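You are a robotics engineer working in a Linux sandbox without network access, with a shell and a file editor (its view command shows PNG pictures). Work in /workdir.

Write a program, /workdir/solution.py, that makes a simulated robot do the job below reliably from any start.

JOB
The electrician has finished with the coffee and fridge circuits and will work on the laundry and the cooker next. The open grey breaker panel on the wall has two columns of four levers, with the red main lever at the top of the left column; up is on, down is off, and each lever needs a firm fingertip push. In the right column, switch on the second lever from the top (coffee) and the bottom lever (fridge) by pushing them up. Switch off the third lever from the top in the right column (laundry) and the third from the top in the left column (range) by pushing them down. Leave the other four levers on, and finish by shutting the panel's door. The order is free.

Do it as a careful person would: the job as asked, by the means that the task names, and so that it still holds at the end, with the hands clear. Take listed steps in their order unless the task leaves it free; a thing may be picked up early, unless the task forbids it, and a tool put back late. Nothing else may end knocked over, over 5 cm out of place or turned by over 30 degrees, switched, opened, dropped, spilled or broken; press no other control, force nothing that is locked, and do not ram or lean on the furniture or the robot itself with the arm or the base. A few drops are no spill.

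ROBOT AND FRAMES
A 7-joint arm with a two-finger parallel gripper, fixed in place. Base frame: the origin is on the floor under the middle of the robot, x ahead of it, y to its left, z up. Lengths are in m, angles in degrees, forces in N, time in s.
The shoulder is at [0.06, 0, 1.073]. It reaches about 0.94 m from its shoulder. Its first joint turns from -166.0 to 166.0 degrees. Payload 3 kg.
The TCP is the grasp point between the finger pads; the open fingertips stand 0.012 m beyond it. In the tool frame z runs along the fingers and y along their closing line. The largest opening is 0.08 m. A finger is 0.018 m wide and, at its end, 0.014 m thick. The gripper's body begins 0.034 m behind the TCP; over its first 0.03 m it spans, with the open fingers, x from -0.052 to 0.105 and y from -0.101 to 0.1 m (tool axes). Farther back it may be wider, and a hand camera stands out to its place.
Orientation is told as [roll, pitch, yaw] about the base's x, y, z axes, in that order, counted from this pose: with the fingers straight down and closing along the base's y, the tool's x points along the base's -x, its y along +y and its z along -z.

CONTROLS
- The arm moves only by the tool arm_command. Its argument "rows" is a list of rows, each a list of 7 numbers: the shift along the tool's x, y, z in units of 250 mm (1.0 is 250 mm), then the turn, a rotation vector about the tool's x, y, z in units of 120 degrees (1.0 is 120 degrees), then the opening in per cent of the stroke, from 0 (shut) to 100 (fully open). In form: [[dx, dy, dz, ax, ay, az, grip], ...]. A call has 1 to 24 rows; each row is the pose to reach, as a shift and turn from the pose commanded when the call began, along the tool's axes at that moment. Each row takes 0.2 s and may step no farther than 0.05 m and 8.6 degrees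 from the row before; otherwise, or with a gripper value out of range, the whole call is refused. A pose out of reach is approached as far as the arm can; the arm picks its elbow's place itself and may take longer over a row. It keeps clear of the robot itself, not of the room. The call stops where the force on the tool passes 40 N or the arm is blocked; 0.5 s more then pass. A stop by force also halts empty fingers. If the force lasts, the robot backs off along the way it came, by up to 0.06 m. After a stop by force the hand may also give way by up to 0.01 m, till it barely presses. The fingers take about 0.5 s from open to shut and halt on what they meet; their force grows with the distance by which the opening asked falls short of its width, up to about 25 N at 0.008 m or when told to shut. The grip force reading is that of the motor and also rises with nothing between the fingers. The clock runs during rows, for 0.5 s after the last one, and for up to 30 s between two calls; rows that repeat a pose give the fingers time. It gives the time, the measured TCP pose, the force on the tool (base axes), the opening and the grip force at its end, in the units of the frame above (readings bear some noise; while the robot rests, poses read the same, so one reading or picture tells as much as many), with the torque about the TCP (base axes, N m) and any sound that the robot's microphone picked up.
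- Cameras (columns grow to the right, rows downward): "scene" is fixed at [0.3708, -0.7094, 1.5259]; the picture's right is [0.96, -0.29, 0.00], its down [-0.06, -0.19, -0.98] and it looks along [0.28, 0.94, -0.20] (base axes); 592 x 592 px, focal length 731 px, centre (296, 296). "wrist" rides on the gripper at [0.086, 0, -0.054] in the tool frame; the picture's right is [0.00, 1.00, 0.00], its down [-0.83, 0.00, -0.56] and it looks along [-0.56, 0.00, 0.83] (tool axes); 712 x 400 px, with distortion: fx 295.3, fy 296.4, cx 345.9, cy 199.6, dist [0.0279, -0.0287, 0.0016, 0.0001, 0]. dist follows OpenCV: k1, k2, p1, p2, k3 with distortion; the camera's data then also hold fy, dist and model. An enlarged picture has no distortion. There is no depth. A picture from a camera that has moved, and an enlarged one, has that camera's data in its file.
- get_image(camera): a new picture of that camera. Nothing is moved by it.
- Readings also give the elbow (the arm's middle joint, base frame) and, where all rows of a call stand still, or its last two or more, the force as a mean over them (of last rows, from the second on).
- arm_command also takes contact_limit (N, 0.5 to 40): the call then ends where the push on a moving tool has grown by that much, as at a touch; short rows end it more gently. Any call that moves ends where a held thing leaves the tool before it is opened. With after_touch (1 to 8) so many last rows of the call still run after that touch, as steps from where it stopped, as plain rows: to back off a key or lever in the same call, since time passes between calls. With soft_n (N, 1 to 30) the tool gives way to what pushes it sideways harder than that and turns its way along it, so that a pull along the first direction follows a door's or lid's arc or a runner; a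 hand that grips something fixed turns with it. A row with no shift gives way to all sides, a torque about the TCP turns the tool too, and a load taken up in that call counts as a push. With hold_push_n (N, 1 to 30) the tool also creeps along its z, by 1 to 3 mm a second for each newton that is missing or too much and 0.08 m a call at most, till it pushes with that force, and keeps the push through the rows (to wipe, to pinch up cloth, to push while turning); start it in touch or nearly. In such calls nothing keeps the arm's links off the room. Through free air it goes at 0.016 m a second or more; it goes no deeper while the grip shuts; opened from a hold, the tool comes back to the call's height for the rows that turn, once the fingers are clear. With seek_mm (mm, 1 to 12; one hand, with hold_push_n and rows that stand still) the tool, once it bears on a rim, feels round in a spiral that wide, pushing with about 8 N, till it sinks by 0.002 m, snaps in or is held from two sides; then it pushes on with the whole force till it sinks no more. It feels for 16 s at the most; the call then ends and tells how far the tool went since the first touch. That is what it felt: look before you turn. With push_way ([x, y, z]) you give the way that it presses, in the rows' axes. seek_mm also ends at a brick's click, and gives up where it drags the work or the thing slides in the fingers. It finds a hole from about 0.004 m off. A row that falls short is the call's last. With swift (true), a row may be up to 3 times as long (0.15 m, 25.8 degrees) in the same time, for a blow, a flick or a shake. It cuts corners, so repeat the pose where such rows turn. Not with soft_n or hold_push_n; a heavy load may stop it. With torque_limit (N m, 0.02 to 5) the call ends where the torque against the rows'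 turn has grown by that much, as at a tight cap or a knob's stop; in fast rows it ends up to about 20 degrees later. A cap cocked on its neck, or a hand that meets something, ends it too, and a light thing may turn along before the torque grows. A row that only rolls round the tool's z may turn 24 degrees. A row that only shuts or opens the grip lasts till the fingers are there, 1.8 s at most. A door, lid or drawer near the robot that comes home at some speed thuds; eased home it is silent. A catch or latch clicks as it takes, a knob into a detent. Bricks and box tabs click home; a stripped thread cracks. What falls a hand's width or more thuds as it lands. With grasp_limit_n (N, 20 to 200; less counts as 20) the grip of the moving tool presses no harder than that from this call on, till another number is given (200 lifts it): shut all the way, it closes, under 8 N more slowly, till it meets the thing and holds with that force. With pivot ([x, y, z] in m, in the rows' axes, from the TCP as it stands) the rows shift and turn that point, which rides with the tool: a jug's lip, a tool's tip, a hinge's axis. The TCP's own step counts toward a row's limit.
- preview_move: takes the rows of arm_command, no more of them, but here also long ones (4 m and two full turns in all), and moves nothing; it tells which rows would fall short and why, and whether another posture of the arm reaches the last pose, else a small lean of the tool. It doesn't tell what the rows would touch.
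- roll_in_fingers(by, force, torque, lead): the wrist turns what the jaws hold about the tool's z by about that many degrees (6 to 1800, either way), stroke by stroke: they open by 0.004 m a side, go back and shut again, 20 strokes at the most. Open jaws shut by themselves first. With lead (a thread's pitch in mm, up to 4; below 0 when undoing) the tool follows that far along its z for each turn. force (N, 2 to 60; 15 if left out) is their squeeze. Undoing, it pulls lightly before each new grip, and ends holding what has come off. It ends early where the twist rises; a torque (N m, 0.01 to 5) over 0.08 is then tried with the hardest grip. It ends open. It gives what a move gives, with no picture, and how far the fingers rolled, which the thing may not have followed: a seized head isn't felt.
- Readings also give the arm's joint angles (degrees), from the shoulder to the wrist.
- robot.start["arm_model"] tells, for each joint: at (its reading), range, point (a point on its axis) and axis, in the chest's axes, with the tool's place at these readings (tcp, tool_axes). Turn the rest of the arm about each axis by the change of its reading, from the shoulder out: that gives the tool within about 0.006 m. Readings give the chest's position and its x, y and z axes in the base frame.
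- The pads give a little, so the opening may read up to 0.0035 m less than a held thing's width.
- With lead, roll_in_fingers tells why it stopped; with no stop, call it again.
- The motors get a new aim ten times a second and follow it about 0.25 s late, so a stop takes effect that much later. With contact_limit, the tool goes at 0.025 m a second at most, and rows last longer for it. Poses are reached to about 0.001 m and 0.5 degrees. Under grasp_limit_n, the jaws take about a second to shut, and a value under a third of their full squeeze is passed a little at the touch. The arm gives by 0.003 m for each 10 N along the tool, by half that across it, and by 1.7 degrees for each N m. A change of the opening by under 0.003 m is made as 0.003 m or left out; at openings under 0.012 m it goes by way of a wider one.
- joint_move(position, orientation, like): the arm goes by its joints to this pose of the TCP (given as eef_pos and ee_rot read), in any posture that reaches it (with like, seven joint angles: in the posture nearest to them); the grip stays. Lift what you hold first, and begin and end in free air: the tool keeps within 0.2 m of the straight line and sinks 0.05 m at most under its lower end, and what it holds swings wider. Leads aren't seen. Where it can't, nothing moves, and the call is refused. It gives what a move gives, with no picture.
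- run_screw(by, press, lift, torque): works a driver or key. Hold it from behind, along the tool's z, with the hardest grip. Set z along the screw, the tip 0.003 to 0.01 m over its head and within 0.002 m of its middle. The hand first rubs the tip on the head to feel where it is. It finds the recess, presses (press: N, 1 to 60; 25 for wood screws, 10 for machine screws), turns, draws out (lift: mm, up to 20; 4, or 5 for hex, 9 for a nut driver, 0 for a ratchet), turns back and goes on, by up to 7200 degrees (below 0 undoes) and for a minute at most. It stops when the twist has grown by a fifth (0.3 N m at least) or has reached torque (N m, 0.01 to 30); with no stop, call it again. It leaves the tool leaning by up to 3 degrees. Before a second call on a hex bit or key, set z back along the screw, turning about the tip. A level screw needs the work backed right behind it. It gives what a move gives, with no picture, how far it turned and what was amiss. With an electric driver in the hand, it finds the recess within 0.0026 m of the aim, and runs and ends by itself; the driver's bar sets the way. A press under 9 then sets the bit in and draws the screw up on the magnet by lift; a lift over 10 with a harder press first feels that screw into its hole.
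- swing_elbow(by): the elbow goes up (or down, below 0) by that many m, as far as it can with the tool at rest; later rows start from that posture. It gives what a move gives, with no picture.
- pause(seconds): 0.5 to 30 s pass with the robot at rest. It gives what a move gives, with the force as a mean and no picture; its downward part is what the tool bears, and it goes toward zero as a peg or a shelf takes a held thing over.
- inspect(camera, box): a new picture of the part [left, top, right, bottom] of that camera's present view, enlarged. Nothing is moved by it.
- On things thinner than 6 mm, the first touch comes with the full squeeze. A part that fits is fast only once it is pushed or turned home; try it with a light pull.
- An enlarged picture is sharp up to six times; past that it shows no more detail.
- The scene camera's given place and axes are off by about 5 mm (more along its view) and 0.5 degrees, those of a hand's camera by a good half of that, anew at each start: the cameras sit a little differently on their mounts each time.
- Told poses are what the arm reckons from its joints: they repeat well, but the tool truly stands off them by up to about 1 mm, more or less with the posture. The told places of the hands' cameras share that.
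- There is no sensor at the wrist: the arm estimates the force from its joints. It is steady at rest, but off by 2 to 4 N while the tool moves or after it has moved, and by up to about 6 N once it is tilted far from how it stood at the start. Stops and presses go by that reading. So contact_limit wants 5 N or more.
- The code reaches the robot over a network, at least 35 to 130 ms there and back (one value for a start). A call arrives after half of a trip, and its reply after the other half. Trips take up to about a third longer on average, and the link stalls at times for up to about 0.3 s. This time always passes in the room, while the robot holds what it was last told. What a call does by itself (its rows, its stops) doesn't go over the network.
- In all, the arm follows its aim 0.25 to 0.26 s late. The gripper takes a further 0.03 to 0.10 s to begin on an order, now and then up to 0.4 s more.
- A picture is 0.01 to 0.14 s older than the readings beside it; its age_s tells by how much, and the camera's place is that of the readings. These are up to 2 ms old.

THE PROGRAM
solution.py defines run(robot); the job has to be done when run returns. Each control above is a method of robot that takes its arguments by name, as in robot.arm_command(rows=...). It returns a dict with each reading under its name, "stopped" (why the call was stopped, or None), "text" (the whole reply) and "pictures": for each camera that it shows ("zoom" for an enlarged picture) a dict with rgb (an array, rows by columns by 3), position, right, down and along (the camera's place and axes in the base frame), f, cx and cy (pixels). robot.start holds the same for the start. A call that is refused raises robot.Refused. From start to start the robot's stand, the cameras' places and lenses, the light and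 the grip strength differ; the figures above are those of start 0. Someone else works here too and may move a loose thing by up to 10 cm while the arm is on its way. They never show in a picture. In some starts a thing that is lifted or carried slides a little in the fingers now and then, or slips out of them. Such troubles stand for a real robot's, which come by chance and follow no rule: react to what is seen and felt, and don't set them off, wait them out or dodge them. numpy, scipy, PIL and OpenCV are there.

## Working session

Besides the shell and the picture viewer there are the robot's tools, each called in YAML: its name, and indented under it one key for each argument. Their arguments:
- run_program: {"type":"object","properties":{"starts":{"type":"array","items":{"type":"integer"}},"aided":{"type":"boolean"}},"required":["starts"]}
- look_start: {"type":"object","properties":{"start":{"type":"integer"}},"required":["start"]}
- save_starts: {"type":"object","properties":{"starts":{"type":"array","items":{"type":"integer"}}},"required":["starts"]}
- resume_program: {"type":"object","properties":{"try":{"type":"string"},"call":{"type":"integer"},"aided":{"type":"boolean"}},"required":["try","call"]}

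Start 0 reads:
t: 0.0
eef_pos: [0.3158, -0.2016, 1.4636]
ee_rot: [0.0, 0.0, 0.0]
force: [0.0, 0.0, 0.0]
torque: [0.0, 0.0, 0.0]
opening: 0.08
gripper_force: 0.1
joint angles: [-14.9, -23.4, -13.6, 80.1, -6.4, 122.6, -30.8]
elbow: [0.0051, -0.0051, 1.395]
chest position: [0.0, -0.0, 1.073]
chest axes: [[1.0, -0.0004, 0.0], [0.0004, 1.0, 0.0], [0.0, 0.0, 1.0]]
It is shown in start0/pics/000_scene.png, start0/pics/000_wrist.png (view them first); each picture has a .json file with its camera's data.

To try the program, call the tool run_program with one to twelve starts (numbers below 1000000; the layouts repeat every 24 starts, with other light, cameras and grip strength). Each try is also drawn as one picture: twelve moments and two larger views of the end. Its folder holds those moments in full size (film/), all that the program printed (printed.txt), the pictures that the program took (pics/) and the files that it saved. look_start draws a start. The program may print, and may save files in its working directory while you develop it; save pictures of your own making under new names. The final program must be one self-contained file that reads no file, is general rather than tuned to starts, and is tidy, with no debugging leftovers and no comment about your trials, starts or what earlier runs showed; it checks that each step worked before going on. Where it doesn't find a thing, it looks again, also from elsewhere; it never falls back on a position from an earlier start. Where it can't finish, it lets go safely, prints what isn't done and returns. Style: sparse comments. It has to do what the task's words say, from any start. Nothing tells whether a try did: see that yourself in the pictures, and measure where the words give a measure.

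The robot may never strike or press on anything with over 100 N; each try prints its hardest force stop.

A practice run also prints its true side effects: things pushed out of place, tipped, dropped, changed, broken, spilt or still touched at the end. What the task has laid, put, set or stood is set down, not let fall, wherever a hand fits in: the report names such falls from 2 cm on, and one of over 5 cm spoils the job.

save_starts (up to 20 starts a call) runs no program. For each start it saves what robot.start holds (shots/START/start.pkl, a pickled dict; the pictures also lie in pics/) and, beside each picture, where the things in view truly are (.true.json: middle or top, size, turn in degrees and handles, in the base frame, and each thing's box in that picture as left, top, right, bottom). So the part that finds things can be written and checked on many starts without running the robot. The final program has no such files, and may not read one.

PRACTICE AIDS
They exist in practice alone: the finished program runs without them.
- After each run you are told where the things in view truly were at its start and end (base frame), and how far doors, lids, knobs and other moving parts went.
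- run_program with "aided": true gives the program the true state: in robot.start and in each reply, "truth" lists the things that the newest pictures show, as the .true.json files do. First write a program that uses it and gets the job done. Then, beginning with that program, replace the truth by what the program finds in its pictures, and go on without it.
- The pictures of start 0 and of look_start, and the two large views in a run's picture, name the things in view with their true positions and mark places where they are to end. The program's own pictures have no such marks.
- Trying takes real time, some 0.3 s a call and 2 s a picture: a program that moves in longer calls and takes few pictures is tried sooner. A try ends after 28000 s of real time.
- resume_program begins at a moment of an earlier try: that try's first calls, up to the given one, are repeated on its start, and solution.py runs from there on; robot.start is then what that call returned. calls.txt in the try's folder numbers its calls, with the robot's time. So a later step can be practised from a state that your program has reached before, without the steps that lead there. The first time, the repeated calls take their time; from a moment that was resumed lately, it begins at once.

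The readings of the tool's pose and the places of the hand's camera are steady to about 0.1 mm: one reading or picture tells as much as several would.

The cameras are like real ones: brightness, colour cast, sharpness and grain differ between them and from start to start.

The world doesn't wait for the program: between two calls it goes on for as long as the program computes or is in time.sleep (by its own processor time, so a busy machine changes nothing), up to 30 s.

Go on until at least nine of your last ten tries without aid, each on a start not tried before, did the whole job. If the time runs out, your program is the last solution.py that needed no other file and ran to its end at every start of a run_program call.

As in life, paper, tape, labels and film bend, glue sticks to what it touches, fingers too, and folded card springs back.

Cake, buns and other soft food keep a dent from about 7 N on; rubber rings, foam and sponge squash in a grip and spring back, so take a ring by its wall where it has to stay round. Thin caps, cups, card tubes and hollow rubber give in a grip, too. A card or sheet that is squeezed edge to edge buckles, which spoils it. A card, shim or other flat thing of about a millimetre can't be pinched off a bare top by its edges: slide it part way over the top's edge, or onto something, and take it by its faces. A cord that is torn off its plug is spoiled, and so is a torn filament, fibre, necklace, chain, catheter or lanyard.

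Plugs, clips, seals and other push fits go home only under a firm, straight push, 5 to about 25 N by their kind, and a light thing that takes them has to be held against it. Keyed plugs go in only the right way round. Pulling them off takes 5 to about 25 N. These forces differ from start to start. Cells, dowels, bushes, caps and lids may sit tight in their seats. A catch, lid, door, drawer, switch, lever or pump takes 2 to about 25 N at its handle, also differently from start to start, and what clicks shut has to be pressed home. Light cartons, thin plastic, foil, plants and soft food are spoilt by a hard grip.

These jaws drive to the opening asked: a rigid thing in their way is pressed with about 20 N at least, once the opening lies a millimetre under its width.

View /workdir/start0/pics/000_scene.png

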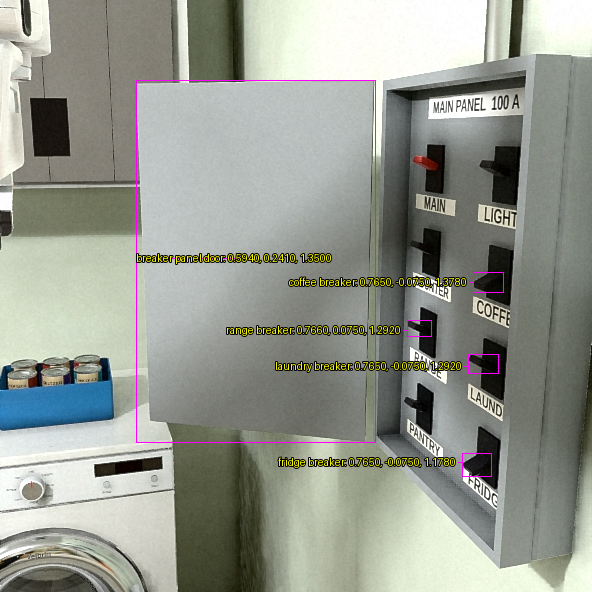

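View /workdir/start0/pics/000_wrist.png

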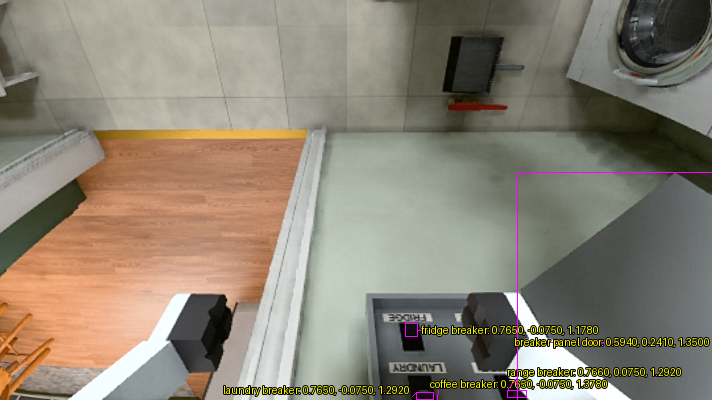

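```bash
cd /workdir; find . -type f | head -50; for f in start0/pics/*.json; do echo $f; cat $f; echo; done; nproc; python3 -V
```

```text
./start0/pics/000_scene.png
./start0/pics/000_wrist.json
./start0/pics/000_scene.json
./start0/pics/000_wrist.png
start0/pics/000_scene.json
{"position": [0.3708, -0.7094, 1.5259], "right": [0.9579, -0.287, 0.0], "down": [-0.0579, -0.1933, -0.9794], "along": [0.2811, 0.9382, -0.2018], "f": 730.6, "cx": 296.0, "cy": 296.0, "age_s": 0.021}
start0/pics/000_wrist.json
{"position": [0.2287, -0.201, 1.5174], "right": [0.0009, 1.0, 0.0001], "down": [0.8267, -0.0008, 0.5625], "along": [0.5625, -0.0004, -0.8267], "f": 295.3, "cx": 345.9, "cy": 199.6, "fy": 296.4, "dist": [0.0279, -0.0287, 0.0016, 0.0001, 0], "model": "radial", "age_s": 0.017}
2
Python 3.13.15
```

save_starts:
  starts: [0,1,2,3,4,5,6,7,8,9,10,11]

```text
shots/0: start.pkl, pics/000_scene.true.json, pics/000_wrist.true.json
shots/1: start.pkl, pics/000_scene.true.json, pics/000_wrist.true.json
shots/2: start.pkl, pics/000_scene.true.json, pics/000_wrist.true.json
shots/3: start.pkl, pics/000_scene.true.json, pics/000_wrist.true.json
shots/4: start.pkl, pics/000_scene.true.json, pics/000_wrist.true.json
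shots/5: start.pkl, pics/000_scene.true.json, pics/000_wrist.true.json
shots/6: start.pkl, pics/000_scene.true.json, pics/000_wrist.true.json
shots/7: start.pkl, pics/000_scene.true.json, pics/000_wrist.true.json
shots/8: start.pkl, pics/000_scene.true.json, pics/000_wrist.true.json
shots/9: start.pkl, pics/000_scene.true.json, pics/000_wrist.true.json
shots/10: start.pkl, pics/000_scene.true.json, pics/000_wrist.true.json
shots/11: start.pkl, pics/000_scene.true.json, pics/000_wrist.true.json
```

```bash
cd /workdir; ls shots/0/pics; cat shots/0/pics/*.true.json; echo; python3 -c "
import pickle,json,numpy as np
np.set_printoptions(precision=4,suppress=True)
s=pickle.load(open('shots/0/start.pkl','rb'))
for k,v in s.items():
    if k!='pictures': print(k,v)
for k,v in s['pictures'].items(): print(k,{a:(b if a!='rgb' else b.shape) for a,b in v.items()})
for i in range(12):
    s=pickle.load(open(f'shots/{i}/start.pkl','rb'))
    print(i,s['eef_pos'],s['ee_rot'],s['pictures']['scene']['position'],s['pictures']['scene']['along'],s['pictures']['scene']['f'])
    t=json.load(open(f'shots/{i}/pics/000_scene.true.json'))
    print(t)
"
python3 -c "
from PIL import Image
W=Image.new('RGB',(592*4,592*3))
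for i in range(12):
    W.paste(Image.open(f'/workdir/shots/{i}/pics/000_scene.png'),(592*(i%4),592*(i//4)))
W.save('/workdir/m.png')
"
```

```text
000_scene.json
000_scene.png
000_scene.true.json
000_wrist.json
000_wrist.png
000_wrist.true.json
{"time_s": 0.0, "things": [{"name": "coffee breaker", "centre": [0.765, -0.075, 1.378], "handles": [[0.758, -0.075, 1.375]], "moves": "turns", "axis": [0.0, 1.0, 0.0], "pivot": [0.78, -0.075, 1.385], "now": -25.0, "shut_open": [-25.0, 25.0], "box": [473, 272, 503, 292]}, {"name": "fridge breaker", "centre": [0.765, -0.075, 1.178], "handles": [[0.758, -0.075, 1.175]], "moves": "turns", "axis": [0.0, 1.0, 0.0], "pivot": [0.78, -0.075, 1.185], "now": -25.0, "shut_open": [-25.0, 25.0], "box": [462, 453, 491, 476]}, {"name": "laundry breaker", "centre": [0.765, -0.075, 1.292], "handles": [[0.758, -0.075, 1.295]], "moves": "turns", "axis": [0.0, 1.0, 0.0], "pivot": [0.78, -0.075, 1.285], "now": 25.0, "shut_open": [-25.0, 25.0], "box": [468, 354, 498, 373]}, {"name": "range breaker", "centre": [0.766, 0.075, 1.292], "handles": [[0.758, 0.075, 1.295]], "moves": "turns", "axis": [0.0, 1.0, 0.0], "pivot": [0.78, 0.075, 1.285], "now": 25.0, "shut_open": [-25.0, 25.0], "box": [407, 320, 431, 336]}, {"name": "breaker panel door", "centre": [0.594, 0.241, 1.35], "handles": [[0.509, 0.331, 1.35]], "moves": "turns", "axis": [0.0, 0.0, -1.0], "pivot": [0.737, 0.162, 1.35], "now": 120.0, "shut_open": [0.0, 120.0], "box": [136, 80, 375, 442]}]}{"time_s": 0.0, "things": [{"name": "coffee breaker", "centre": [0.765, -0.075, 1.378], "handles": [[0.758, -0.075, 1.375]], "moves": "turns", "axis": [0.0, 1.0, 0.0], "pivot": [0.78, -0.075, 1.385], "now": -25.0, "shut_open": [-25.0, 25.0], "box": [430, 454, 447, 472]}, {"name": "fridge breaker", "centre":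 [0.765, -0.075, 1.178], "handles": [[0.758, -0.075, 1.175]], "moves": "turns", "axis": [0.0, 1.0, 0.0], "pivot": [0.78, -0.075, 1.185], "now": -25.0, "shut_open": [-25.0, 25.0], "box": [405, 323, 417, 336]}, {"name": "laundry breaker", "centre": [0.765, -0.075, 1.292], "handles": [[0.758, -0.075, 1.295]], "moves": "turns", "axis": [0.0, 1.0, 0.0], "pivot": [0.78, -0.075, 1.285], "now": 25.0, "shut_open": [-25.0, 25.0], "box": [416, 392, 433, 399]}, {"name": "range breaker", "centre": [0.766, 0.075, 1.292], "handles": [[0.758, 0.075, 1.295]], "moves": "turns", "axis": [0.0, 1.0, 0.0], "pivot": [0.78, 0.075, 1.285], "now": 25.0, "shut_open": [-25.0, 25.0], "box": [507, 390, 526, 397]}, {"name": "breaker panel door", "centre": [0.594, 0.241, 1.35], "handles": [[0.509, 0.331, 1.35]], "moves": "turns", "axis": [0.0, 0.0, -1.0], "pivot": [0.737, 0.162, 1.35], "now": 120.0, "shut_open": [0.0, 120.0], "box": [517, 172, 739, 504]}]}
stopped None
text t: 0.0
eef_pos: [0.3158, -0.2016, 1.4636]
ee_rot: [0.0, 0.0, 0.0]
force: [0.0, 0.0, 0.0]
torque: [0.0, 0.0, 0.0]
opening: 0.08
gripper_force: 0.1
joint angles: [-14.9, -23.4, -13.6, 80.1, -6.4, 122.6, -30.8]
elbow: [0.0051, -0.0051, 1.395]
chest position: [0.0, -0.0, 1.073]
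chest axes: [[1.0, -0.0004, 0.0], [0.0004, 1.0, 0.0], [0.0, 0.0, 1.0]]
t 0.0
eef_pos [0.3158, -0.2016, 1.4636]
ee_rot [0.0, 0.0, 0.0]
force [0.0, 0.0, 0.0]
torque [0.0, 0.0, 0.0]
opening 0.08
gripper_force 0.1
joint angles [-14.9, -23.4, -13.6, 80.1, -6.4, 122.6, -30.8]
elbow [0.0051, -0.0051, 1.395]
chest position [0.0, -0.0, 1.073]
chest axes [[1.0, -0.0004, 0.0], [0.0004, 1.0, 0.0], [0.0, 0.0, 1.0]]
arm_model {'at': [-14.86, -23.38, -13.6, 80.05, -6.36, 122.58, -30.78], 'range': [[-164.0, 164.0], [-99.0, 99.0], [-164.0, 164.0], [6.0, 174.0], [-164.0, 164.0], [-33.0, 179.0], [-209.0, 119.0]], 'point': [[0.06, 0.0, 0.0], [0.06, 0.0, 0.0], [-0.0612, 0.0322, 0.2901], [0.005, -0.0055, 0.3219], [0.2403, -0.1564, 0.5977], [0.2403, -0.1564, 0.5977], [0.3159, -0.2015, 0.4907]], 'axis': [[0.0, 0.0, 1.0], [0.2564, 0.9666, 0.0], [-0.3836, 0.1017, 0.9179], [0.4578, 0.8841, 0.0933], [0.7237, -0.4316, 0.5385], [0.5122, 0.8589, 0.0], [0.0, 0.0, -1.0]], 'slides': [False, False, False, False, False, False, False], 'tcp': [0.3159, -0.2015, 0.3907], 'tool_axes': [[-1.0, 0.0004, 0.0], [0.0004, 1.0, 0.0], [0.0, 0.0, -1.0]]}
scene {'position': array([ 0.3708, -0.7094,  1.5259]), 'right': array([ 0.9579, -0.287 ,  0.    ]), 'down': array([-0.0579, -0.1933, -0.9794]), 'along': array([ 0.2811,  0.9382, -0.2018]), 'f': 730.6, 'cx': 296.0, 'cy': 296.0, 'age_s': 0.021, 'rgb': (592, 592, 3)}
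wrist {'position': array([ 0.2287, -0.201 ,  1.5174]), 'right': array([0.0009, 1.    , 0.0001]), 'down': array([ 0.8267, -0.0008,  0.5625]), 'along': array([ 0.5625, -0.0004, -0.8267]), 'f': 295.3, 'cx': 345.9, 'cy': 199.6, 'fy': 296.4, 'dist': array([ 0.0279, -0.0287,  0.0016,  0.0001,  0.    ]), 'model': 'radial', 'age_s': 0.017, 'rgb': (400, 712, 3)}
0 [0.3158, -0.2016, 1.4636] [0.0, 0.0, 0.0] [ 0.3708 -0.7094  1.5259] [ 0.2811  0.9382 -0.2018] 730.6
{'time_s': 0.0, 'things': [{'name': 'coffee breaker', 'centre': [0.765, -0.075, 1.378], 'handles': [[0.758, -0.075, 1.375]], 'moves': 'turns', 'axis': [0.0, 1.0, 0.0], 'pivot': [0.78, -0.075, 1.385], 'now': -25.0, 'shut_open': [-25.0, 25.0], 'box': [473, 272, 503, 292]}, {'name': 'fridge breaker', 'centre': [0.765, -0.075, 1.178], 'handles': [[0.758, -0.075, 1.175]], 'moves': 'turns', 'axis': [0.0, 1.0, 0.0], 'pivot': [0.78, -0.075, 1.185], 'now': -25.0, 'shut_open': [-25.0, 25.0], 'box': [462, 453, 491, 476]}, {'name': 'laundry breaker', 'centre': [0.765, -0.075, 1.292], 'handles': [[0.758, -0.075, 1.295]], 'moves': 'turns', 'axis': [0.0, 1.0, 0.0], 'pivot': [0.78, -0.075, 1.285], 'now': 25.0, 'shut_open': [-25.0, 25.0], 'box': [468, 354, 498, 373]}, {'name': 'range breaker', 'centre': [0.766, 0.075, 1.292], 'handles': [[0.758, 0.075, 1.295]], 'moves': 'turns', 'axis': [0.0, 1.0, 0.0], 'pivot': [0.78, 0.075, 1.285], 'now': 25.0, 'shut_open': [-25.0, 25.0], 'box': [407, 320, 431, 336]}, {'name': 'breaker panel door', 'centre': [0.594, 0.241, 1.35], 'handles': [[0.509, 0.331, 1.35]], 'moves': 'turns', 'axis': [0.0, 0.0, -1.0], 'pivot': [0.737, 0.162, 1.35], 'now': 120.0, 'shut_open': [0.0, 120.0], 'box': [136, 80, 375, 442]}]}
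1 [0.3352, 0.0179, 1.4637] [0.0, 0.0, 0.1] [ 0.1284 -0.8164  1.718 ] [ 0.4085  0.8561 -0.3166] 813.3
{'time_s': 0.0, 'things': [{'name': 'coffee breaker', 'centre': [0.765, 0.025, 1.378], 'handles': [[0.758, 0.025, 1.375]], 'moves': 'turns', 'axis': [0.0, 1.0, 0.0], 'pivot': [0.78, 0.025, 1.385], 'now': -25.0, 'shut_open': [-25.0, 25.0], 'box': [448, 283, 472, 300]}, {'name': 'fridge breaker', 'centre': [0.765, 0.025, 1.178], 'handles': [[0.758, 0.025, 1.175]], 'moves': 'turns', 'axis': [0.0, 1.0, 0.0], 'pivot': [0.78, 0.025, 1.185], 'now': -25.0, 'shut_open': [-25.0, 25.0], 'box': [440, 418, 462, 436]}, {'name': 'laundry breaker', 'centre': [0.765, 0.025, 1.292], 'handles': [[0.758, 0.025, 1.295]], 'moves': 'turns', 'axis': [0.0, 1.0, 0.0], 'pivot': [0.78, 0.025, 1.285], 'now': 25.0, 'shut_open': [-25.0, 25.0], 'box': [445, 345, 467, 359]}, {'name': 'range breaker', 'centre': [0.765, 0.175, 1.292], 'handles': [[0.758, 0.175, 1.295]], 'moves': 'turns', 'axis': [0.0, 1.0, 0.0], 'pivot': [0.78, 0.175, 1.285], 'now': 25.0, 'shut_open': [-25.0, 25.0], 'box': [387, 312, 407, 324]}, {'name': 'breaker panel door', 'centre': [0.594, 0.342, 1.35], 'handles': [[0.509, 0.431, 1.35]], 'moves': 'turns', 'axis': [0.0, 0.0, -1.0], 'pivot': [0.737, 0.262, 1.35], 'now': 120.0, 'shut_open': [0.0, 120.0], 'box': [154, 112, 356, 408]}, {'name': 'lights breaker', 'centre': [0.765, 0.025, 1.492], 'handles': [[0.758, 0.025, 1.495]], 'moves': 'turns', 'axis': [0.0, 1.0, 0.0], 'pivot': [0.78, 0.025, 1.485], 'now': 25.0, 'shut_open': [-25.0, 25.0], 'box': [454, 201, 477, 214]}]}
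2 [0.2992, 0.1532, 1.4636] [0.0, 0.0, 0.0] [ 0.4062 -0.6201  1.5892] [ 0.2439  0.9239 -0.2947] 715.3
{'time_s': 0.0, 'things': [{'name': 'coffee breaker', 'centre': [0.765, -0.025, 1.378], 'handles': [[0.758, -0.025, 1.375]], 'moves': 'turns', 'axis': [0.0, 1.0, 0.0], 'pivot': [0.78, -0.025, 1.385], 'now': -25.0, 'shut_open': [-25.0, 25.0], 'box': [479, 289, 510, 311]}, {'name': 'fridge breaker', 'centre': [0.765, -0.025, 1.178], 'handles': [[0.758, -0.025, 1.175]], 'moves': 'turns', 'axis': [0.0, 1.0, 0.0], 'pivot': [0.78, -0.025, 1.185], 'now': -25.0, 'shut_open': [-25.0, 25.0], 'box': [465, 466, 494, 491]}, {'name': 'laundry breaker', 'centre': [0.765, -0.025, 1.292], 'handles': [[0.758, -0.025, 1.295]], 'moves': 'turns', 'axis': [0.0, 1.0, 0.0], 'pivot': [0.78, -0.025, 1.285], 'now': 25.0, 'shut_open': [-25.0, 25.0], 'box': [473, 371, 502, 391]}, {'name': 'range breaker', 'centre': [0.765, 0.125, 1.292], 'handles': [[0.758, 0.125, 1.295]], 'moves': 'turns', 'axis': [0.0, 1.0, 0.0], 'pivot': [0.78, 0.125, 1.285], 'now': 25.0, 'shut_open': [-25.0, 25.0], 'box': [414, 324, 438, 340]}, {'name': 'breaker panel door', 'centre': [0.594, 0.292, 1.35], 'handles': [[0.509, 0.381, 1.35]], 'moves': 'turns', 'axis': [0.0, 0.0, -1.0], 'pivot': [0.737, 0.212, 1.35], 'now': 120.0, 'shut_open': [0.0, 120.0], 'box': [138, 74, 384, 436]}]}
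3 [0.3275, -0.0731, 1.4631] [-0.1, 0.2, 0.0] [ 0.5993 -0.6517  1.6416] [-0.0821  0.9191 -0.3855] 676.3
{'time_s': 0.0, 'things': [{'name': 'coffee breaker', 'centre': [0.765, -0.075, 1.378], 'handles': [[0.758, -0.075, 1.375]], 'moves': 'turns', 'axis': [0.0, 1.0, 0.0], 'pivot': [0.78, -0.075, 1.385], 'now': -25.0, 'shut_open': [-25.0, 25.0], 'box': [518, 315, 536, 337]}, {'name': 'fridge breaker', 'centre': [0.765, -0.075, 1.178], 'handles': [[0.758, -0.075, 1.175]], 'moves': 'turns', 'axis': [0.0, 1.0, 0.0], 'pivot': [0.78, -0.075, 1.185], 'now': -25.0, 'shut_open': [-25.0, 25.0], 'box': [493, 492, 508, 515]}, {'name': 'laundry breaker', 'centre': [0.765, -0.075, 1.292], 'handles': [[0.758, -0.075, 1.295]], 'moves': 'turns', 'axis': [0.0, 1.0, 0.0], 'pivot': [0.78, -0.075, 1.285], 'now': 25.0, 'shut_open': [-25.0, 25.0], 'box': [507, 394, 523, 415]}, {'name': 'range breaker', 'centre': [0.766, 0.075, 1.292], 'handles': [[0.758, 0.075, 1.295]], 'moves': 'turns', 'axis': [0.0, 1.0, 0.0], 'pivot': [0.78, 0.075, 1.285], 'now': 25.0, 'shut_open': [-25.0, 25.0], 'box': [482, 328, 504, 348]}, {'name': 'breaker panel door', 'centre': [0.594, 0.241, 1.35], 'handles': [[0.509, 0.331, 1.35]], 'moves': 'turns', 'axis': [0.0, 0.0, -1.0], 'pivot': [0.737, 0.162, 1.35], 'now': 120.0, 'shut_open': [0.0, 120.0], 'box': [255, 52, 482, 428]}, {'name': 'lights breaker', 'centre': [0.765, -0.075, 1.492], 'handles': [[0.758, -0.075, 1.495]], 'moves': 'turns', 'axis': [0.0, 1.0, 0.0], 'pivot': [0.78, -0.075, 1.485], 'now': 25.0, 'shut_open': [-25.0, 25.0], 'box': [536, 191, 554, 209]}]}
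4 [0.2016, 0.2688, 1.4889] [0.0, 0.0, -0.1] [ 0.1784 -0.5731  1.4908] [ 0.5063  0.8497 -0.1474] 787.2
{'time_s': 0.0, 'things': [{'name': 'coffee breaker', 'centre': [0.765, 0.025, 1.378], 'handles': [[0.758, 0.025, 1.375]], 'moves': 'turns', 'axis': [0.0, 1.0, 0.0], 'pivot': [0.78, 0.025, 1.385], 'now': -25.0, 'shut_open': [-25.0, 25.0], 'box': [465, 269, 495, 287]}, {'name': 'fridge breaker', 'centre': [0.765, 0.025, 1.178], 'handles': [[0.758, 0.025, 1.175]], 'moves': 'turns', 'axis': [0.0, 1.0, 0.0], 'pivot': [0.78, 0.025, 1.185], 'now': -25.0, 'shut_open': [-25.0, 25.0], 'box': [459, 451, 488, 473]}, {'name': 'laundry breaker', 'centre': [0.765, 0.025, 1.292], 'handles': [[0.758, 0.025, 1.295]], 'moves': 'turns', 'axis': [0.0, 1.0, 0.0], 'pivot': [0.78, 0.025, 1.285], 'now': 25.0, 'shut_open': [-25.0, 25.0], 'box': [462, 351, 492, 367]}, {'name': 'range breaker', 'centre': [0.765, 0.175, 1.292], 'handles': [[0.758, 0.175, 1.295]], 'moves': 'turns', 'axis': [0.0, 1.0, 0.0], 'pivot': [0.78, 0.175, 1.285], 'now': 25.0, 'shut_open': [-25.0, 25.0], 'box': [377, 327, 402, 341]}, {'name': 'breaker panel door', 'centre': [0.594, 0.342, 1.35], 'handles': [[0.509, 0.431, 1.35]], 'moves': 'turns', 'axis': [0.0, 0.0, -1.0], 'pivot': [0.737, 0.262, 1.35], 'now': 120.0, 'shut_open': [0.0, 120.0], 'box': [69, 86, 331, 462]}]}
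5 [0.2909, -0.1678, 1.4636] [0.0, 0.0, 0.0] [ 0.4211 -0.6616  1.6395] [ 0.1111  0.9314 -0.3468] 642.5
{'time_s': 0.0, 'things': [{'name': 'coffee breaker', 'centre': [0.765, -0.025, 1.378], 'handles': [[0.758, -0.025, 1.375]], 'moves': 'turns', 'axis': [0.0, 1.0, 0.0], 'pivot': [0.78, -0.025, 1.385], 'now': -25.0, 'shut_open': [-25.0, 25.0], 'box': [524, 299, 552, 318]}, {'name': 'fridge breaker', 'centre': [0.765, -0.025, 1.178], 'handles': [[0.758, -0.025, 1.175]], 'moves': 'turns', 'axis': [0.0, 1.0, 0.0], 'pivot': [0.78, -0.025, 1.185], 'now': -25.0, 'shut_open': [-25.0, 25.0], 'box': [503, 451, 528, 472]}, {'name': 'laundry breaker', 'centre': [0.765, -0.025, 1.292], 'handles': [[0.758, -0.025, 1.295]], 'moves': 'turns', 'axis': [0.0, 1.0, 0.0], 'pivot': [0.78, -0.025, 1.285], 'now': 25.0, 'shut_open': [-25.0, 25.0], 'box': [515, 368, 540, 388]}, {'name': 'range breaker', 'centre': [0.766, 0.125, 1.292], 'handles': [[0.758, 0.125, 1.295]], 'moves': 'turns', 'axis': [0.0, 1.0, 0.0], 'pivot': [0.78, 0.125, 1.285], 'now': 25.0, 'shut_open': [-25.0, 25.0], 'box': [469, 320, 490, 335]}, {'name': 'breaker panel door', 'centre': [0.594, 0.291, 1.35], 'handles': [[0.509, 0.381, 1.35]], 'moves': 'turns', 'axis': [0.0, 0.0, -1.0], 'pivot': [0.737, 0.212, 1.35], 'now': 120.0, 'shut_open': [0.0, 120.0], 'box': [245, 92, 457, 413]}]}
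6 [0.2637, 0.2081, 1.4636] [0.0, 0.0, 0.0] [ 0.4353 -0.6449  1.6937] [ 0.1337  0.8936 -0.4286] 673.3
{'time_s': 0.0, 'things': [{'name': 'coffee breaker', 'centre': [0.765, -0.075, 1.378], 'handles': [[0.758, -0.075, 1.375]], 'moves': 'turns', 'axis': [0.0, 1.0, 0.0], 'pivot': [0.78, -0.075, 1.385], 'now': -25.0, 'shut_open': [-25.0, 25.0], 'box': [513, 304, 543, 327]}, {'name': 'fridge breaker', 'centre': [0.765, -0.075, 1.178], 'handles': [[0.758, -0.075, 1.175]], 'moves': 'turns', 'axis': [0.0, 1.0, 0.0], 'pivot': [0.78, -0.075, 1.185], 'now': -25.0, 'shut_open': [-25.0, 25.0], 'box': [489, 458, 516, 481]}, {'name': 'laundry breaker', 'centre': [0.765, -0.075, 1.292], 'handles': [[0.758, -0.075, 1.295]], 'moves': 'turns', 'axis': [0.0, 1.0, 0.0], 'pivot': [0.78, -0.075, 1.285], 'now': 25.0, 'shut_open': [-25.0, 25.0], 'box': [503, 376, 530, 397]}, {'name': 'range breaker', 'centre': [0.765, 0.075, 1.292], 'handles': [[0.758, 0.075, 1.295]], 'moves': 'turns', 'axis': [0.0, 1.0, 0.0], 'pivot': [0.78, 0.075, 1.285], 'now': 25.0, 'shut_open': [-25.0, 25.0], 'box': [453, 314, 476, 331]}, {'name': 'breaker panel door', 'centre': [0.594, 0.242, 1.35], 'handles': [[0.509, 0.331, 1.35]], 'moves': 'turns', 'axis': [0.0, 0.0, -1.0], 'pivot': [0.737, 0.162, 1.35], 'now': 120.0, 'shut_open': [0.0, 120.0], 'box': [203, 61, 439, 405]}]}
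7 [0.3091, -0.131, 1.4639] [0.0, 0.0, -0.1] [ 0.4163 -0.6516  1.4959] [ 0.2183  0.9629 -0.1587] 739.9
{'time_s': 0.0, 'things': [{'name': 'coffee breaker', 'centre': [0.765, 0.025, 1.378], 'handles': [[0.758, 0.025, 1.375]], 'moves': 'turns', 'axis': [0.0, 1.0, 0.0], 'pivot': [0.78, 0.025, 1.385], 'now': -25.0, 'shut_open': [-25.0, 25.0], 'box': [474, 288, 504, 307]}, {'name': 'fridge breaker', 'centre': [0.765, 0.025, 1.178], 'handles': [[0.758, 0.025, 1.175]], 'moves': 'turns', 'axis': [0.0, 1.0, 0.0], 'pivot': [0.78, 0.025, 1.185], 'now': -25.0, 'shut_open': [-25.0, 25.0], 'box': [467, 474, 496, 497]}, {'name': 'laundry breaker', 'centre': [0.765, 0.025, 1.292], 'handles': [[0.758, 0.025, 1.295]], 'moves': 'turns', 'axis': [0.0, 1.0, 0.0], 'pivot': [0.78, 0.025, 1.285], 'now': 25.0, 'shut_open': [-25.0, 25.0], 'box': [471, 371, 500, 390]}, {'name': 'range breaker', 'centre': [0.765, 0.175, 1.292], 'handles': [[0.758, 0.175, 1.295]], 'moves': 'turns', 'axis': [0.0, 1.0, 0.0], 'pivot': [0.78, 0.175, 1.285], 'now': 25.0, 'shut_open': [-25.0, 25.0], 'box': [416, 341, 440, 356]}, {'name': 'breaker panel door', 'centre': [0.594, 0.342, 1.35], 'handles': [[0.509, 0.431, 1.35]], 'moves': 'turns', 'axis': [0.0, 0.0, -1.0], 'pivot': [0.737, 0.262, 1.35], 'now': 120.0, 'shut_open': [0.0, 120.0], 'box': [155, 103, 385, 466]}]}
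8 [0.3101, 0.1297, 1.4903] [0.0, 0.0, 0.0] [ 0.3143 -0.9662  1.583 ] [ 0.2525  0.9467 -0.2002] 813.3
{'time_s': 0.0, 'things': [{'name': 'coffee breaker', 'centre': [0.765, -0.025, 1.378], 'handles': [[0.758, -0.025, 1.375]], 'moves': 'turns', 'axis': [0.0, 1.0, 0.0], 'pivot': [0.78, -0.025, 1.385], 'now': -25.0, 'shut_open': [-25.0, 25.0], 'box': [443, 284, 466, 300]}, {'name': 'fridge breaker', 'centre': [0.765, -0.025, 1.178], 'handles': [[0.758, -0.025, 1.175]], 'moves': 'turns', 'axis': [0.0, 1.0, 0.0], 'pivot': [0.78, -0.025, 1.185], 'now': -25.0, 'shut_open': [-25.0, 25.0], 'box': [439, 429, 461, 447]}, {'name': 'laundry breaker', 'centre': [0.765, -0.025, 1.292], 'handles': [[0.758, -0.025, 1.295]], 'moves': 'turns', 'axis': [0.0, 1.0, 0.0], 'pivot': [0.78, -0.025, 1.285], 'now': 25.0, 'shut_open': [-25.0, 25.0], 'box': [441, 349, 464, 364]}, {'name': 'range breaker', 'centre': [0.765, 0.125, 1.292], 'handles': [[0.758, 0.125, 1.295]], 'moves': 'turns', 'axis': [0.0, 1.0, 0.0], 'pivot': [0.78, 0.125, 1.285], 'now': 25.0, 'shut_open': [-25.0, 25.0], 'box': [399, 324, 418, 337]}, {'name': 'breaker panel door', 'centre': [0.594, 0.292, 1.35], 'handles': [[0.509, 0.381, 1.35]], 'moves': 'turns', 'axis': [0.0, 0.0, -1.0], 'pivot': [0.737, 0.212, 1.35], 'now': 120.0, 'shut_open': [0.0, 120.0], 'box': [173, 127, 370, 429]}]}
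9 [0.2813, 0.1833, 1.5011] [-0.1, 0.0, 0.1] [ 0.0237 -0.4949  1.6087] [ 0.6335  0.7182 -0.2878] 635.0
{'time_s': 0.0, 'things': [{'name': 'coffee breaker', 'centre': [0.765, -0.075, 1.378], 'handles': [[0.758, -0.075, 1.375]], 'moves': 'turns', 'axis': [0.0, 1.0, 0.0], 'pivot': [0.78, -0.075, 1.385], 'now': -25.0, 'shut_open': [-25.0, 25.0], 'box': [494, 287, 518, 304]}, {'name': 'fridge breaker', 'centre': [0.765, -0.075, 1.178], 'handles': [[0.758, -0.075, 1.175]], 'moves': 'turns', 'axis': [0.0, 1.0, 0.0], 'pivot': [0.78, -0.075, 1.185], 'now': -25.0, 'shut_open': [-25.0, 25.0], 'box': [482, 422, 504, 441]}, {'name': 'laundry breaker', 'centre': [0.765, -0.075, 1.292], 'handles': [[0.758, -0.075, 1.295]], 'moves': 'turns', 'axis': [0.0, 1.0, 0.0], 'pivot': [0.78, -0.075, 1.285], 'now': 25.0, 'shut_open': [-25.0, 25.0], 'box': [489, 351, 511, 362]}, {'name': 'range breaker', 'centre': [0.766, 0.075, 1.292], 'handles': [[0.758, 0.075, 1.295]], 'moves': 'turns', 'axis': [0.0, 1.0, 0.0], 'pivot': [0.78, 0.075, 1.285], 'now': 25.0, 'shut_open': [-25.0, 25.0], 'box': [402, 324, 422, 335]}, {'name': 'breaker panel door', 'centre': [0.594, 0.241, 1.35], 'handles': [[0.509, 0.331, 1.35]], 'moves': 'turns', 'axis': [0.0, 0.0, -1.0], 'pivot': [0.737, 0.162, 1.35], 'now': 120.0, 'shut_open': [0.0, 120.0], 'box': [138, 127, 362, 443]}]}
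10 [0.3357, -0.0127, 1.5031] [0.0, 0.0, 0.0] [ 0.5466 -0.5952  1.502 ] [-0.0094  0.9831 -0.1827] 646.9
{'time_s': 0.0, 'things': [{'name': 'coffee breaker', 'centre': [0.766, 0.025, 1.378], 'handles': [[0.758, 0.025, 1.375]], 'moves': 'turns', 'axis': [0.0, 1.0, 0.0], 'pivot': [0.78, 0.025, 1.385], 'now': -25.0, 'shut_open': [-25.0, 25.0], 'box': [512, 298, 534, 318]}, {'name': 'fridge breaker', 'centre': [0.766, 0.025, 1.178], 'handles': [[0.758, 0.025, 1.175]], 'moves': 'turns', 'axis': [0.0, 1.0, 0.0], 'pivot': [0.78, 0.025, 1.185], 'now': -25.0, 'shut_open': [-25.0, 25.0], 'box': [501, 486, 522, 510]}, {'name': 'laundry breaker', 'centre': [0.766, 0.025, 1.292], 'handles': [[0.758, 0.025, 1.295]], 'moves': 'turns', 'axis': [0.0, 1.0, 0.0], 'pivot': [0.78, 0.025, 1.285], 'now': 25.0, 'shut_open': [-25.0, 25.0], 'box': [507, 382, 528, 401]}, {'name': 'range breaker', 'centre': [0.766, 0.175, 1.292], 'handles': [[0.758, 0.175, 1.295]], 'moves': 'turns', 'axis': [0.0, 1.0, 0.0], 'pivot': [0.78, 0.175, 1.285], 'now': 25.0, 'shut_open': [-25.0, 25.0], 'box': [469, 345, 491, 361]}, {'name': 'breaker panel door', 'centre': [0.594, 0.341, 1.35], 'handles': [[0.509, 0.431, 1.35]], 'moves': 'turns', 'axis': [0.0, 0.0, -1.0], 'pivot': [0.737, 0.262, 1.35], 'now': 120.0, 'shut_open': [0.0, 120.0], 'box': [241, 108, 448, 462]}, {'name': 'lights breaker', 'centre': [0.766, 0.025, 1.492], 'handles': [[0.758, 0.025, 1.495]], 'moves': 'turns', 'axis': [0.0, 1.0, 0.0], 'pivot': [0.78, 0.025, 1.485], 'now': 25.0, 'shut_open': [-25.0, 25.0], 'box': [519, 181, 541, 198]}]}
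11 [0.3237, -0.089, 1.4635] [-0.1, 0.1, -0.1] [ 0.123  -0.5142  1.5379] [ 0.6194  0.7557 -0.2128] 764.6
{'time_s': 0.0, 'things': [{'name': 'coffee breaker', 'centre': [0.765, -0.025, 1.378], 'handles': [[0.758, -0.025, 1.375]], 'moves': 'turns', 'axis': [0.0, 1.0, 0.0], 'pivot': [0.78, -0.025, 1.385], 'now': -25.0, 'shut_open': [-25.0, 25.0], 'box': [466, 267, 496, 286]}, {'name': 'fridge breaker', 'centre': [0.765, -0.025, 1.178], 'handles': [[0.758, -0.025, 1.175]], 'moves': 'turns', 'axis': [0.0, 1.0, 0.0], 'pivot': [0.78, -0.025, 1.185], 'now': -25.0, 'shut_open': [-25.0, 25.0], 'box': [458, 442, 486, 465]}, {'name': 'laundry breaker', 'centre': [0.765, -0.025, 1.292], 'handles': [[0.758, -0.025, 1.295]], 'moves': 'turns', 'axis': [0.0, 1.0, 0.0], 'pivot': [0.78, -0.025, 1.285], 'now': 25.0, 'shut_open': [-25.0, 25.0], 'box': [463, 348, 491, 363]}, {'name': 'range breaker', 'centre': [0.766, 0.125, 1.292], 'handles': [[0.758, 0.125, 1.295]], 'moves': 'turns', 'axis': [0.0, 1.0, 0.0], 'pivot': [0.78, 0.125, 1.285], 'now': 25.0, 'shut_open': [-25.0, 25.0], 'box': [366, 320, 390, 334]}, {'name': 'breaker panel door', 'centre': [0.594, 0.291, 1.35], 'handles': [[0.509, 0.381, 1.35]], 'moves': 'turns', 'axis': [0.0, 0.0, -1.0], 'pivot': [0.737, 0.212, 1.35], 'now': 120.0, 'shut_open': [0.0, 120.0], 'box': [45, 75, 315, 466]}, {'name': 'lights breaker', 'centre': [0.765, -0.025, 1.492], 'handles': [[0.758, -0.025, 1.495]], 'moves': 'turns', 'axis': [0.0, 1.0, 0.0], 'pivot': [0.78, -0.025, 1.485], 'now': 25.0, 'shut_open': [-25.0, 25.0], 'box': [472, 159, 502, 175]}]}
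```

View /workdir/m.png

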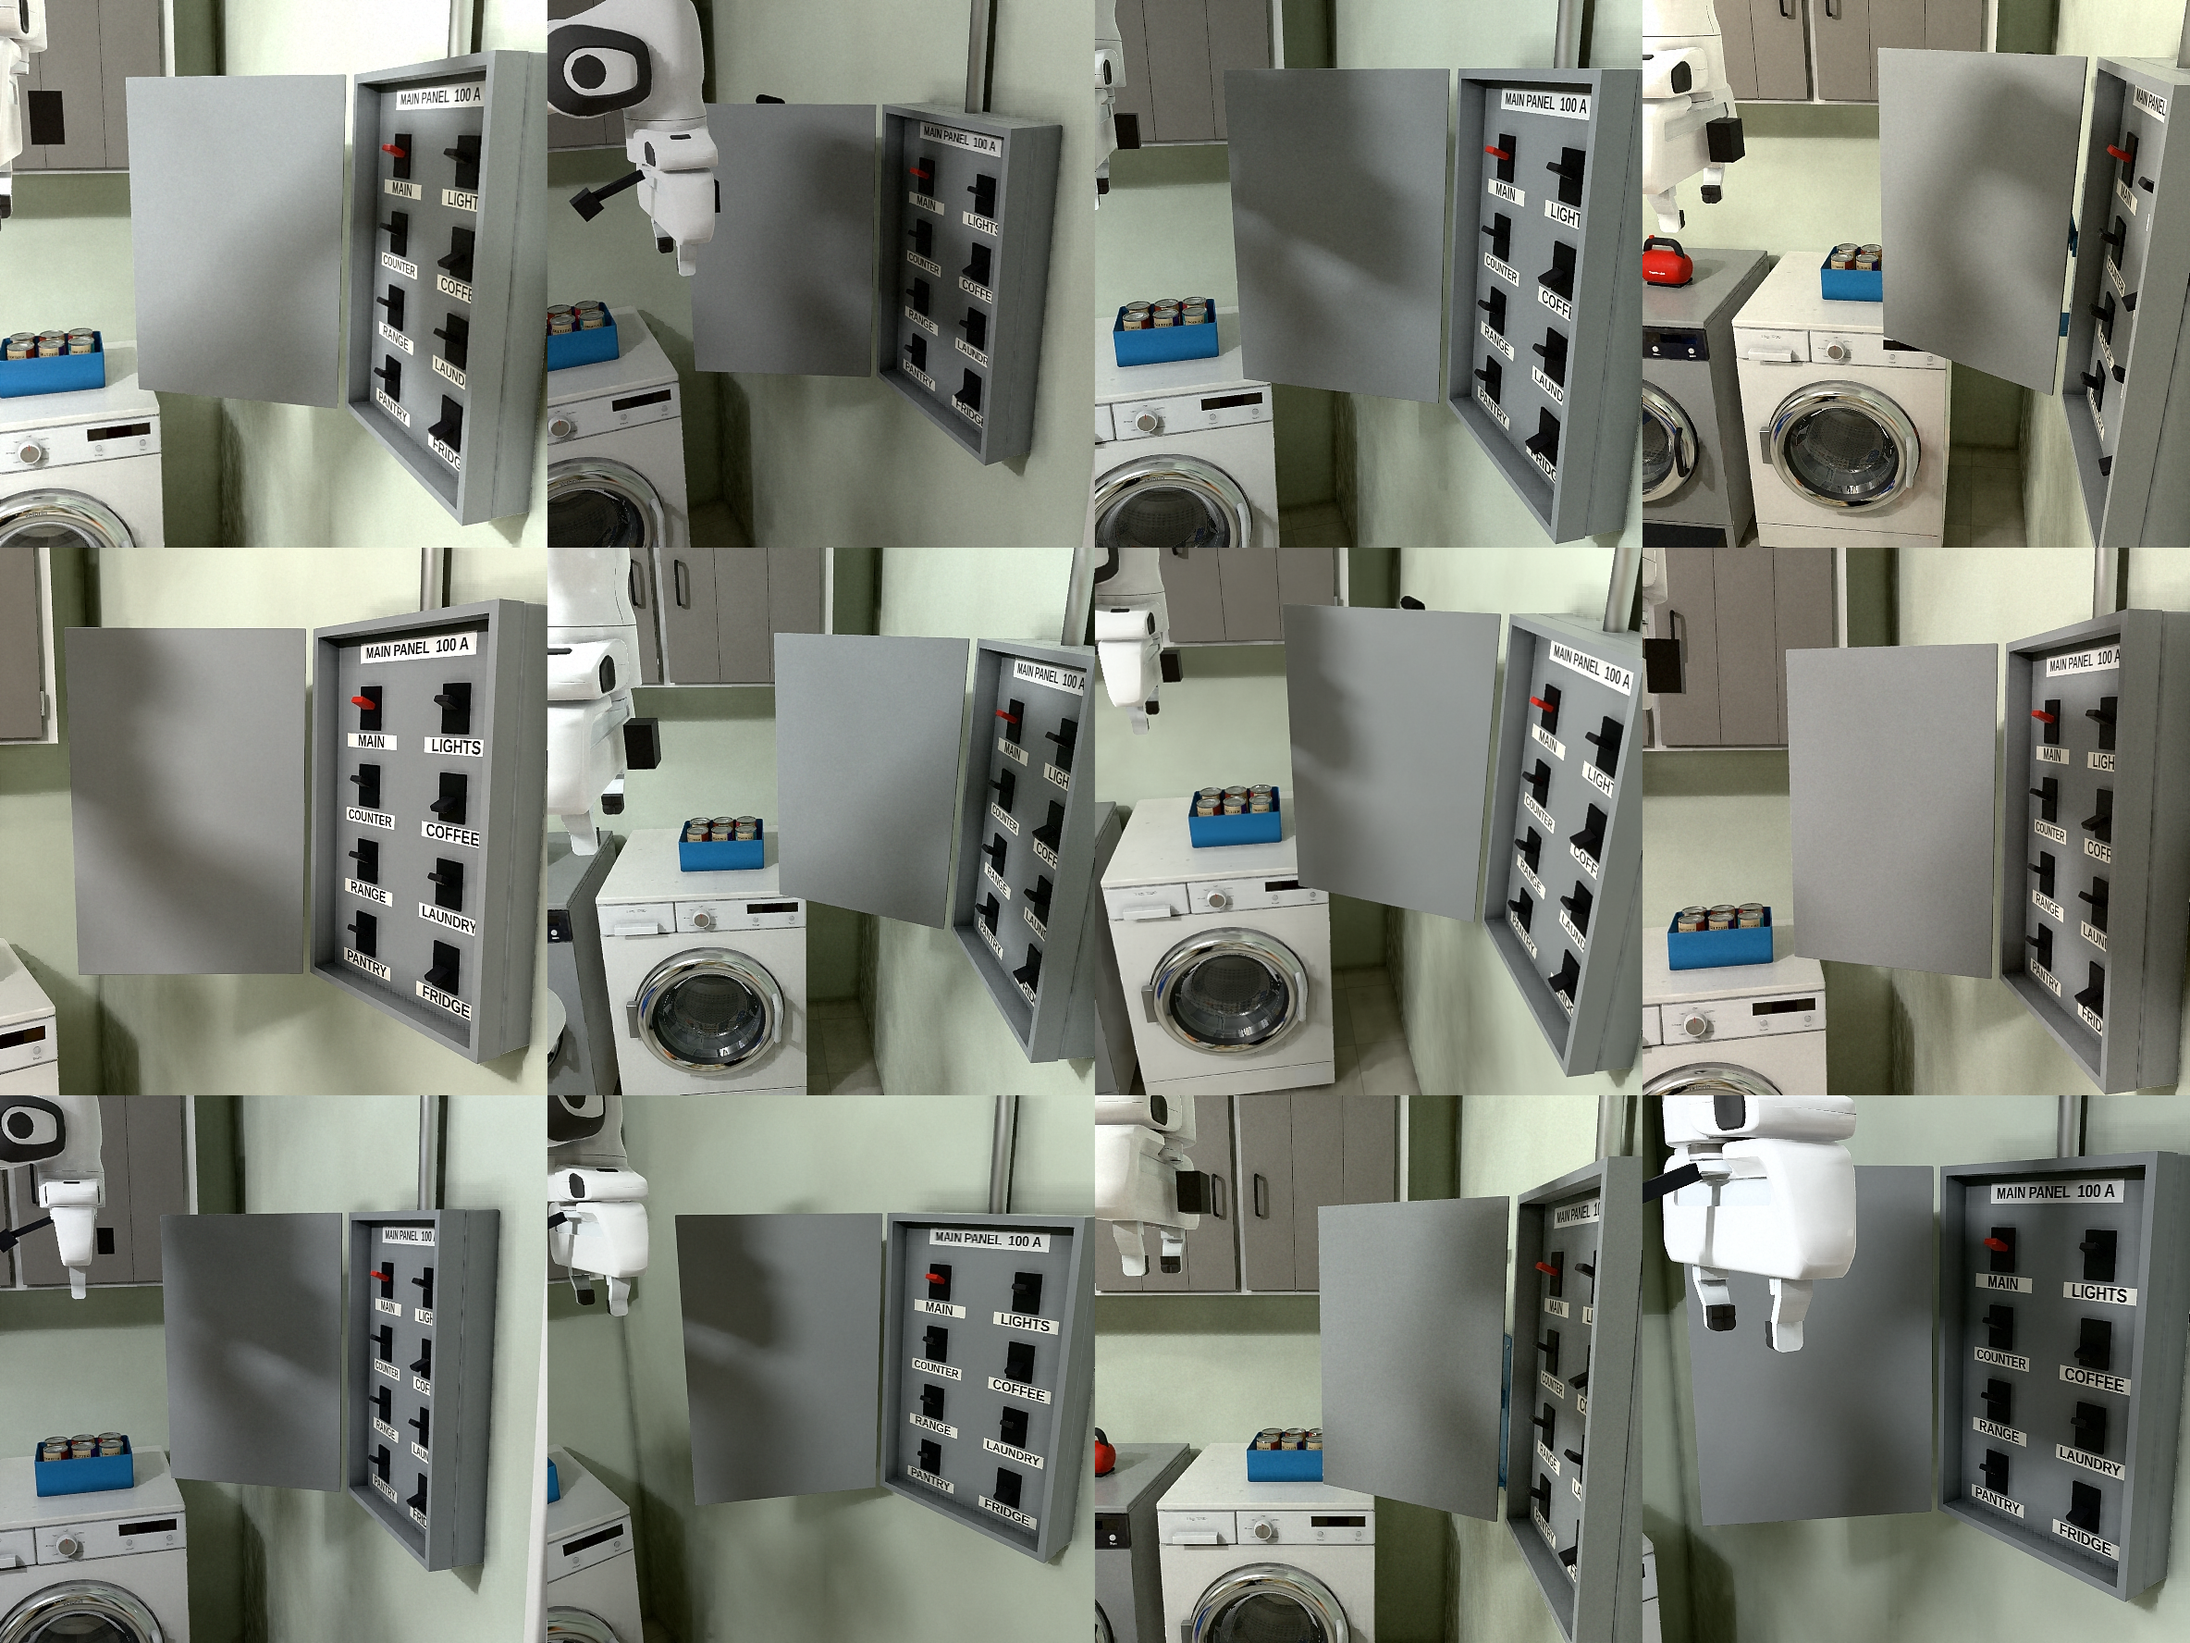

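```bash
mkdir -p /workdir/dev; cd /workdir; cat > dev/motion.py <<'EOF'
import numpy as np
from scipy.spatial.transform import Rotation as Rot

DOWN = np.diag([-1.0, 1.0, -1.0])
UP = np.array([0.0, 0.0, 1.0])

def rot_of(reading):
    return Rot.from_euler("xyz", reading["ee_rot"], degrees=True).as_matrix() @ DOWN

def attitude(yaw, dip, roll=0.0):
    return (Rot.from_euler("ZY", [yaw, dip - 90], degrees=True).as_matrix() @ DOWN
            @ Rot.from_euler("z", roll, degrees=True).as_matrix())

class Arm:
    def __init__(self, robot):
        self.robot = robot
        self.last = robot.start
        self.sync()
        self.grip = 100.0
    def sync(self):
        self.p = np.array(self.last["eef_pos"], float)
        self.R = rot_of(self.last)
    def rows(self, poses, step=0.045, turn=8.0):
        out, p, R = [], self.p, self.R
        for q, S in poses:
            w = Rot.from_matrix(R.T @ S).as_rotvec()
            n = max(1, int(np.ceil(max(np.linalg.norm(q - p) / step, np.degrees(np.linalg.norm(w)) / turn))))
            out += [(p + (q - p) * k / n, R @ Rot.from_rotvec(w * k / n).as_matrix()) for k in range(1, n + 1)]
            p, R = q, S
        return out
    def enc(self, part):
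        return [[*map(float, self.R.T @ (q - self.p) / 0.25), *map(float, Rot.from_matrix(self.R.T @ S).as_rotvec(degrees=True) / 120), self.grip] for q, S in part]
    def go(self, poses, step=0.045, turn=8.0, **kw):
        path = self.rows([(np.array(q, float), S) for q, S in poses], step, turn)
        for i in range(0, len(path), 20):
            part = path[i:i + 20]
            self.last = self.robot.arm_command(rows=self.enc(part), **kw)
            if self.last["stopped"]:
                self.sync()
                return False
            self.p, self.R = part[-1]
        return True
EOF
cat dev/motion.py > solution.py; cat >> solution.py <<'EOF'

def run(robot):
    a = Arm(robot)
    def show(tag):
        print(tag, a.p.round(4), a.last["text"], list(a.last.get("pictures", {})), sep="\n")
    a.go([([0.40, 0.0, 1.40], attitude(0, 34))]); show("look1")
    r = robot.get_image(camera="wrist"); print(r["text"]); print(r.keys())
    r = robot.inspect(camera="wrist", box=[206, 40, 486, 400]); print(r["text"]); print({k: (v if k != "rgb" else v.shape) for k, v in r["pictures"]["zoom"].items()})
    a.go([([0.55, -0.10, 1.36], attitude(15, 34))]); show("look2")
    r = robot.get_image(camera="wrist")
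    a.go([([0.62, 0.0, 1.30], attitude(0, 0))]); show("look3")
    r = robot.get_image(camera="wrist")
    r = robot.get_image(camera="scene")
    a.grip = 0
    a.go([([0.70, -0.075, 1.36], attitude(0, 0))]); show("look4")
    r = robot.get_image(camera="wrist")
    r = robot.get_image(camera="scene")
    r = robot.inspect(camera="scene", box=[400, 200, 550, 400])
    a.go([([0.35, 0.1, 1.40], attitude(0, 20))]); show("look5")
    a.go([([0.30, 0.45, 1.40], attitude(-20, 34))]); show("look6")
    r = robot.get_image(camera="wrist")
    print(r.get("truth"))
EOF
```

```text
(no output)
```

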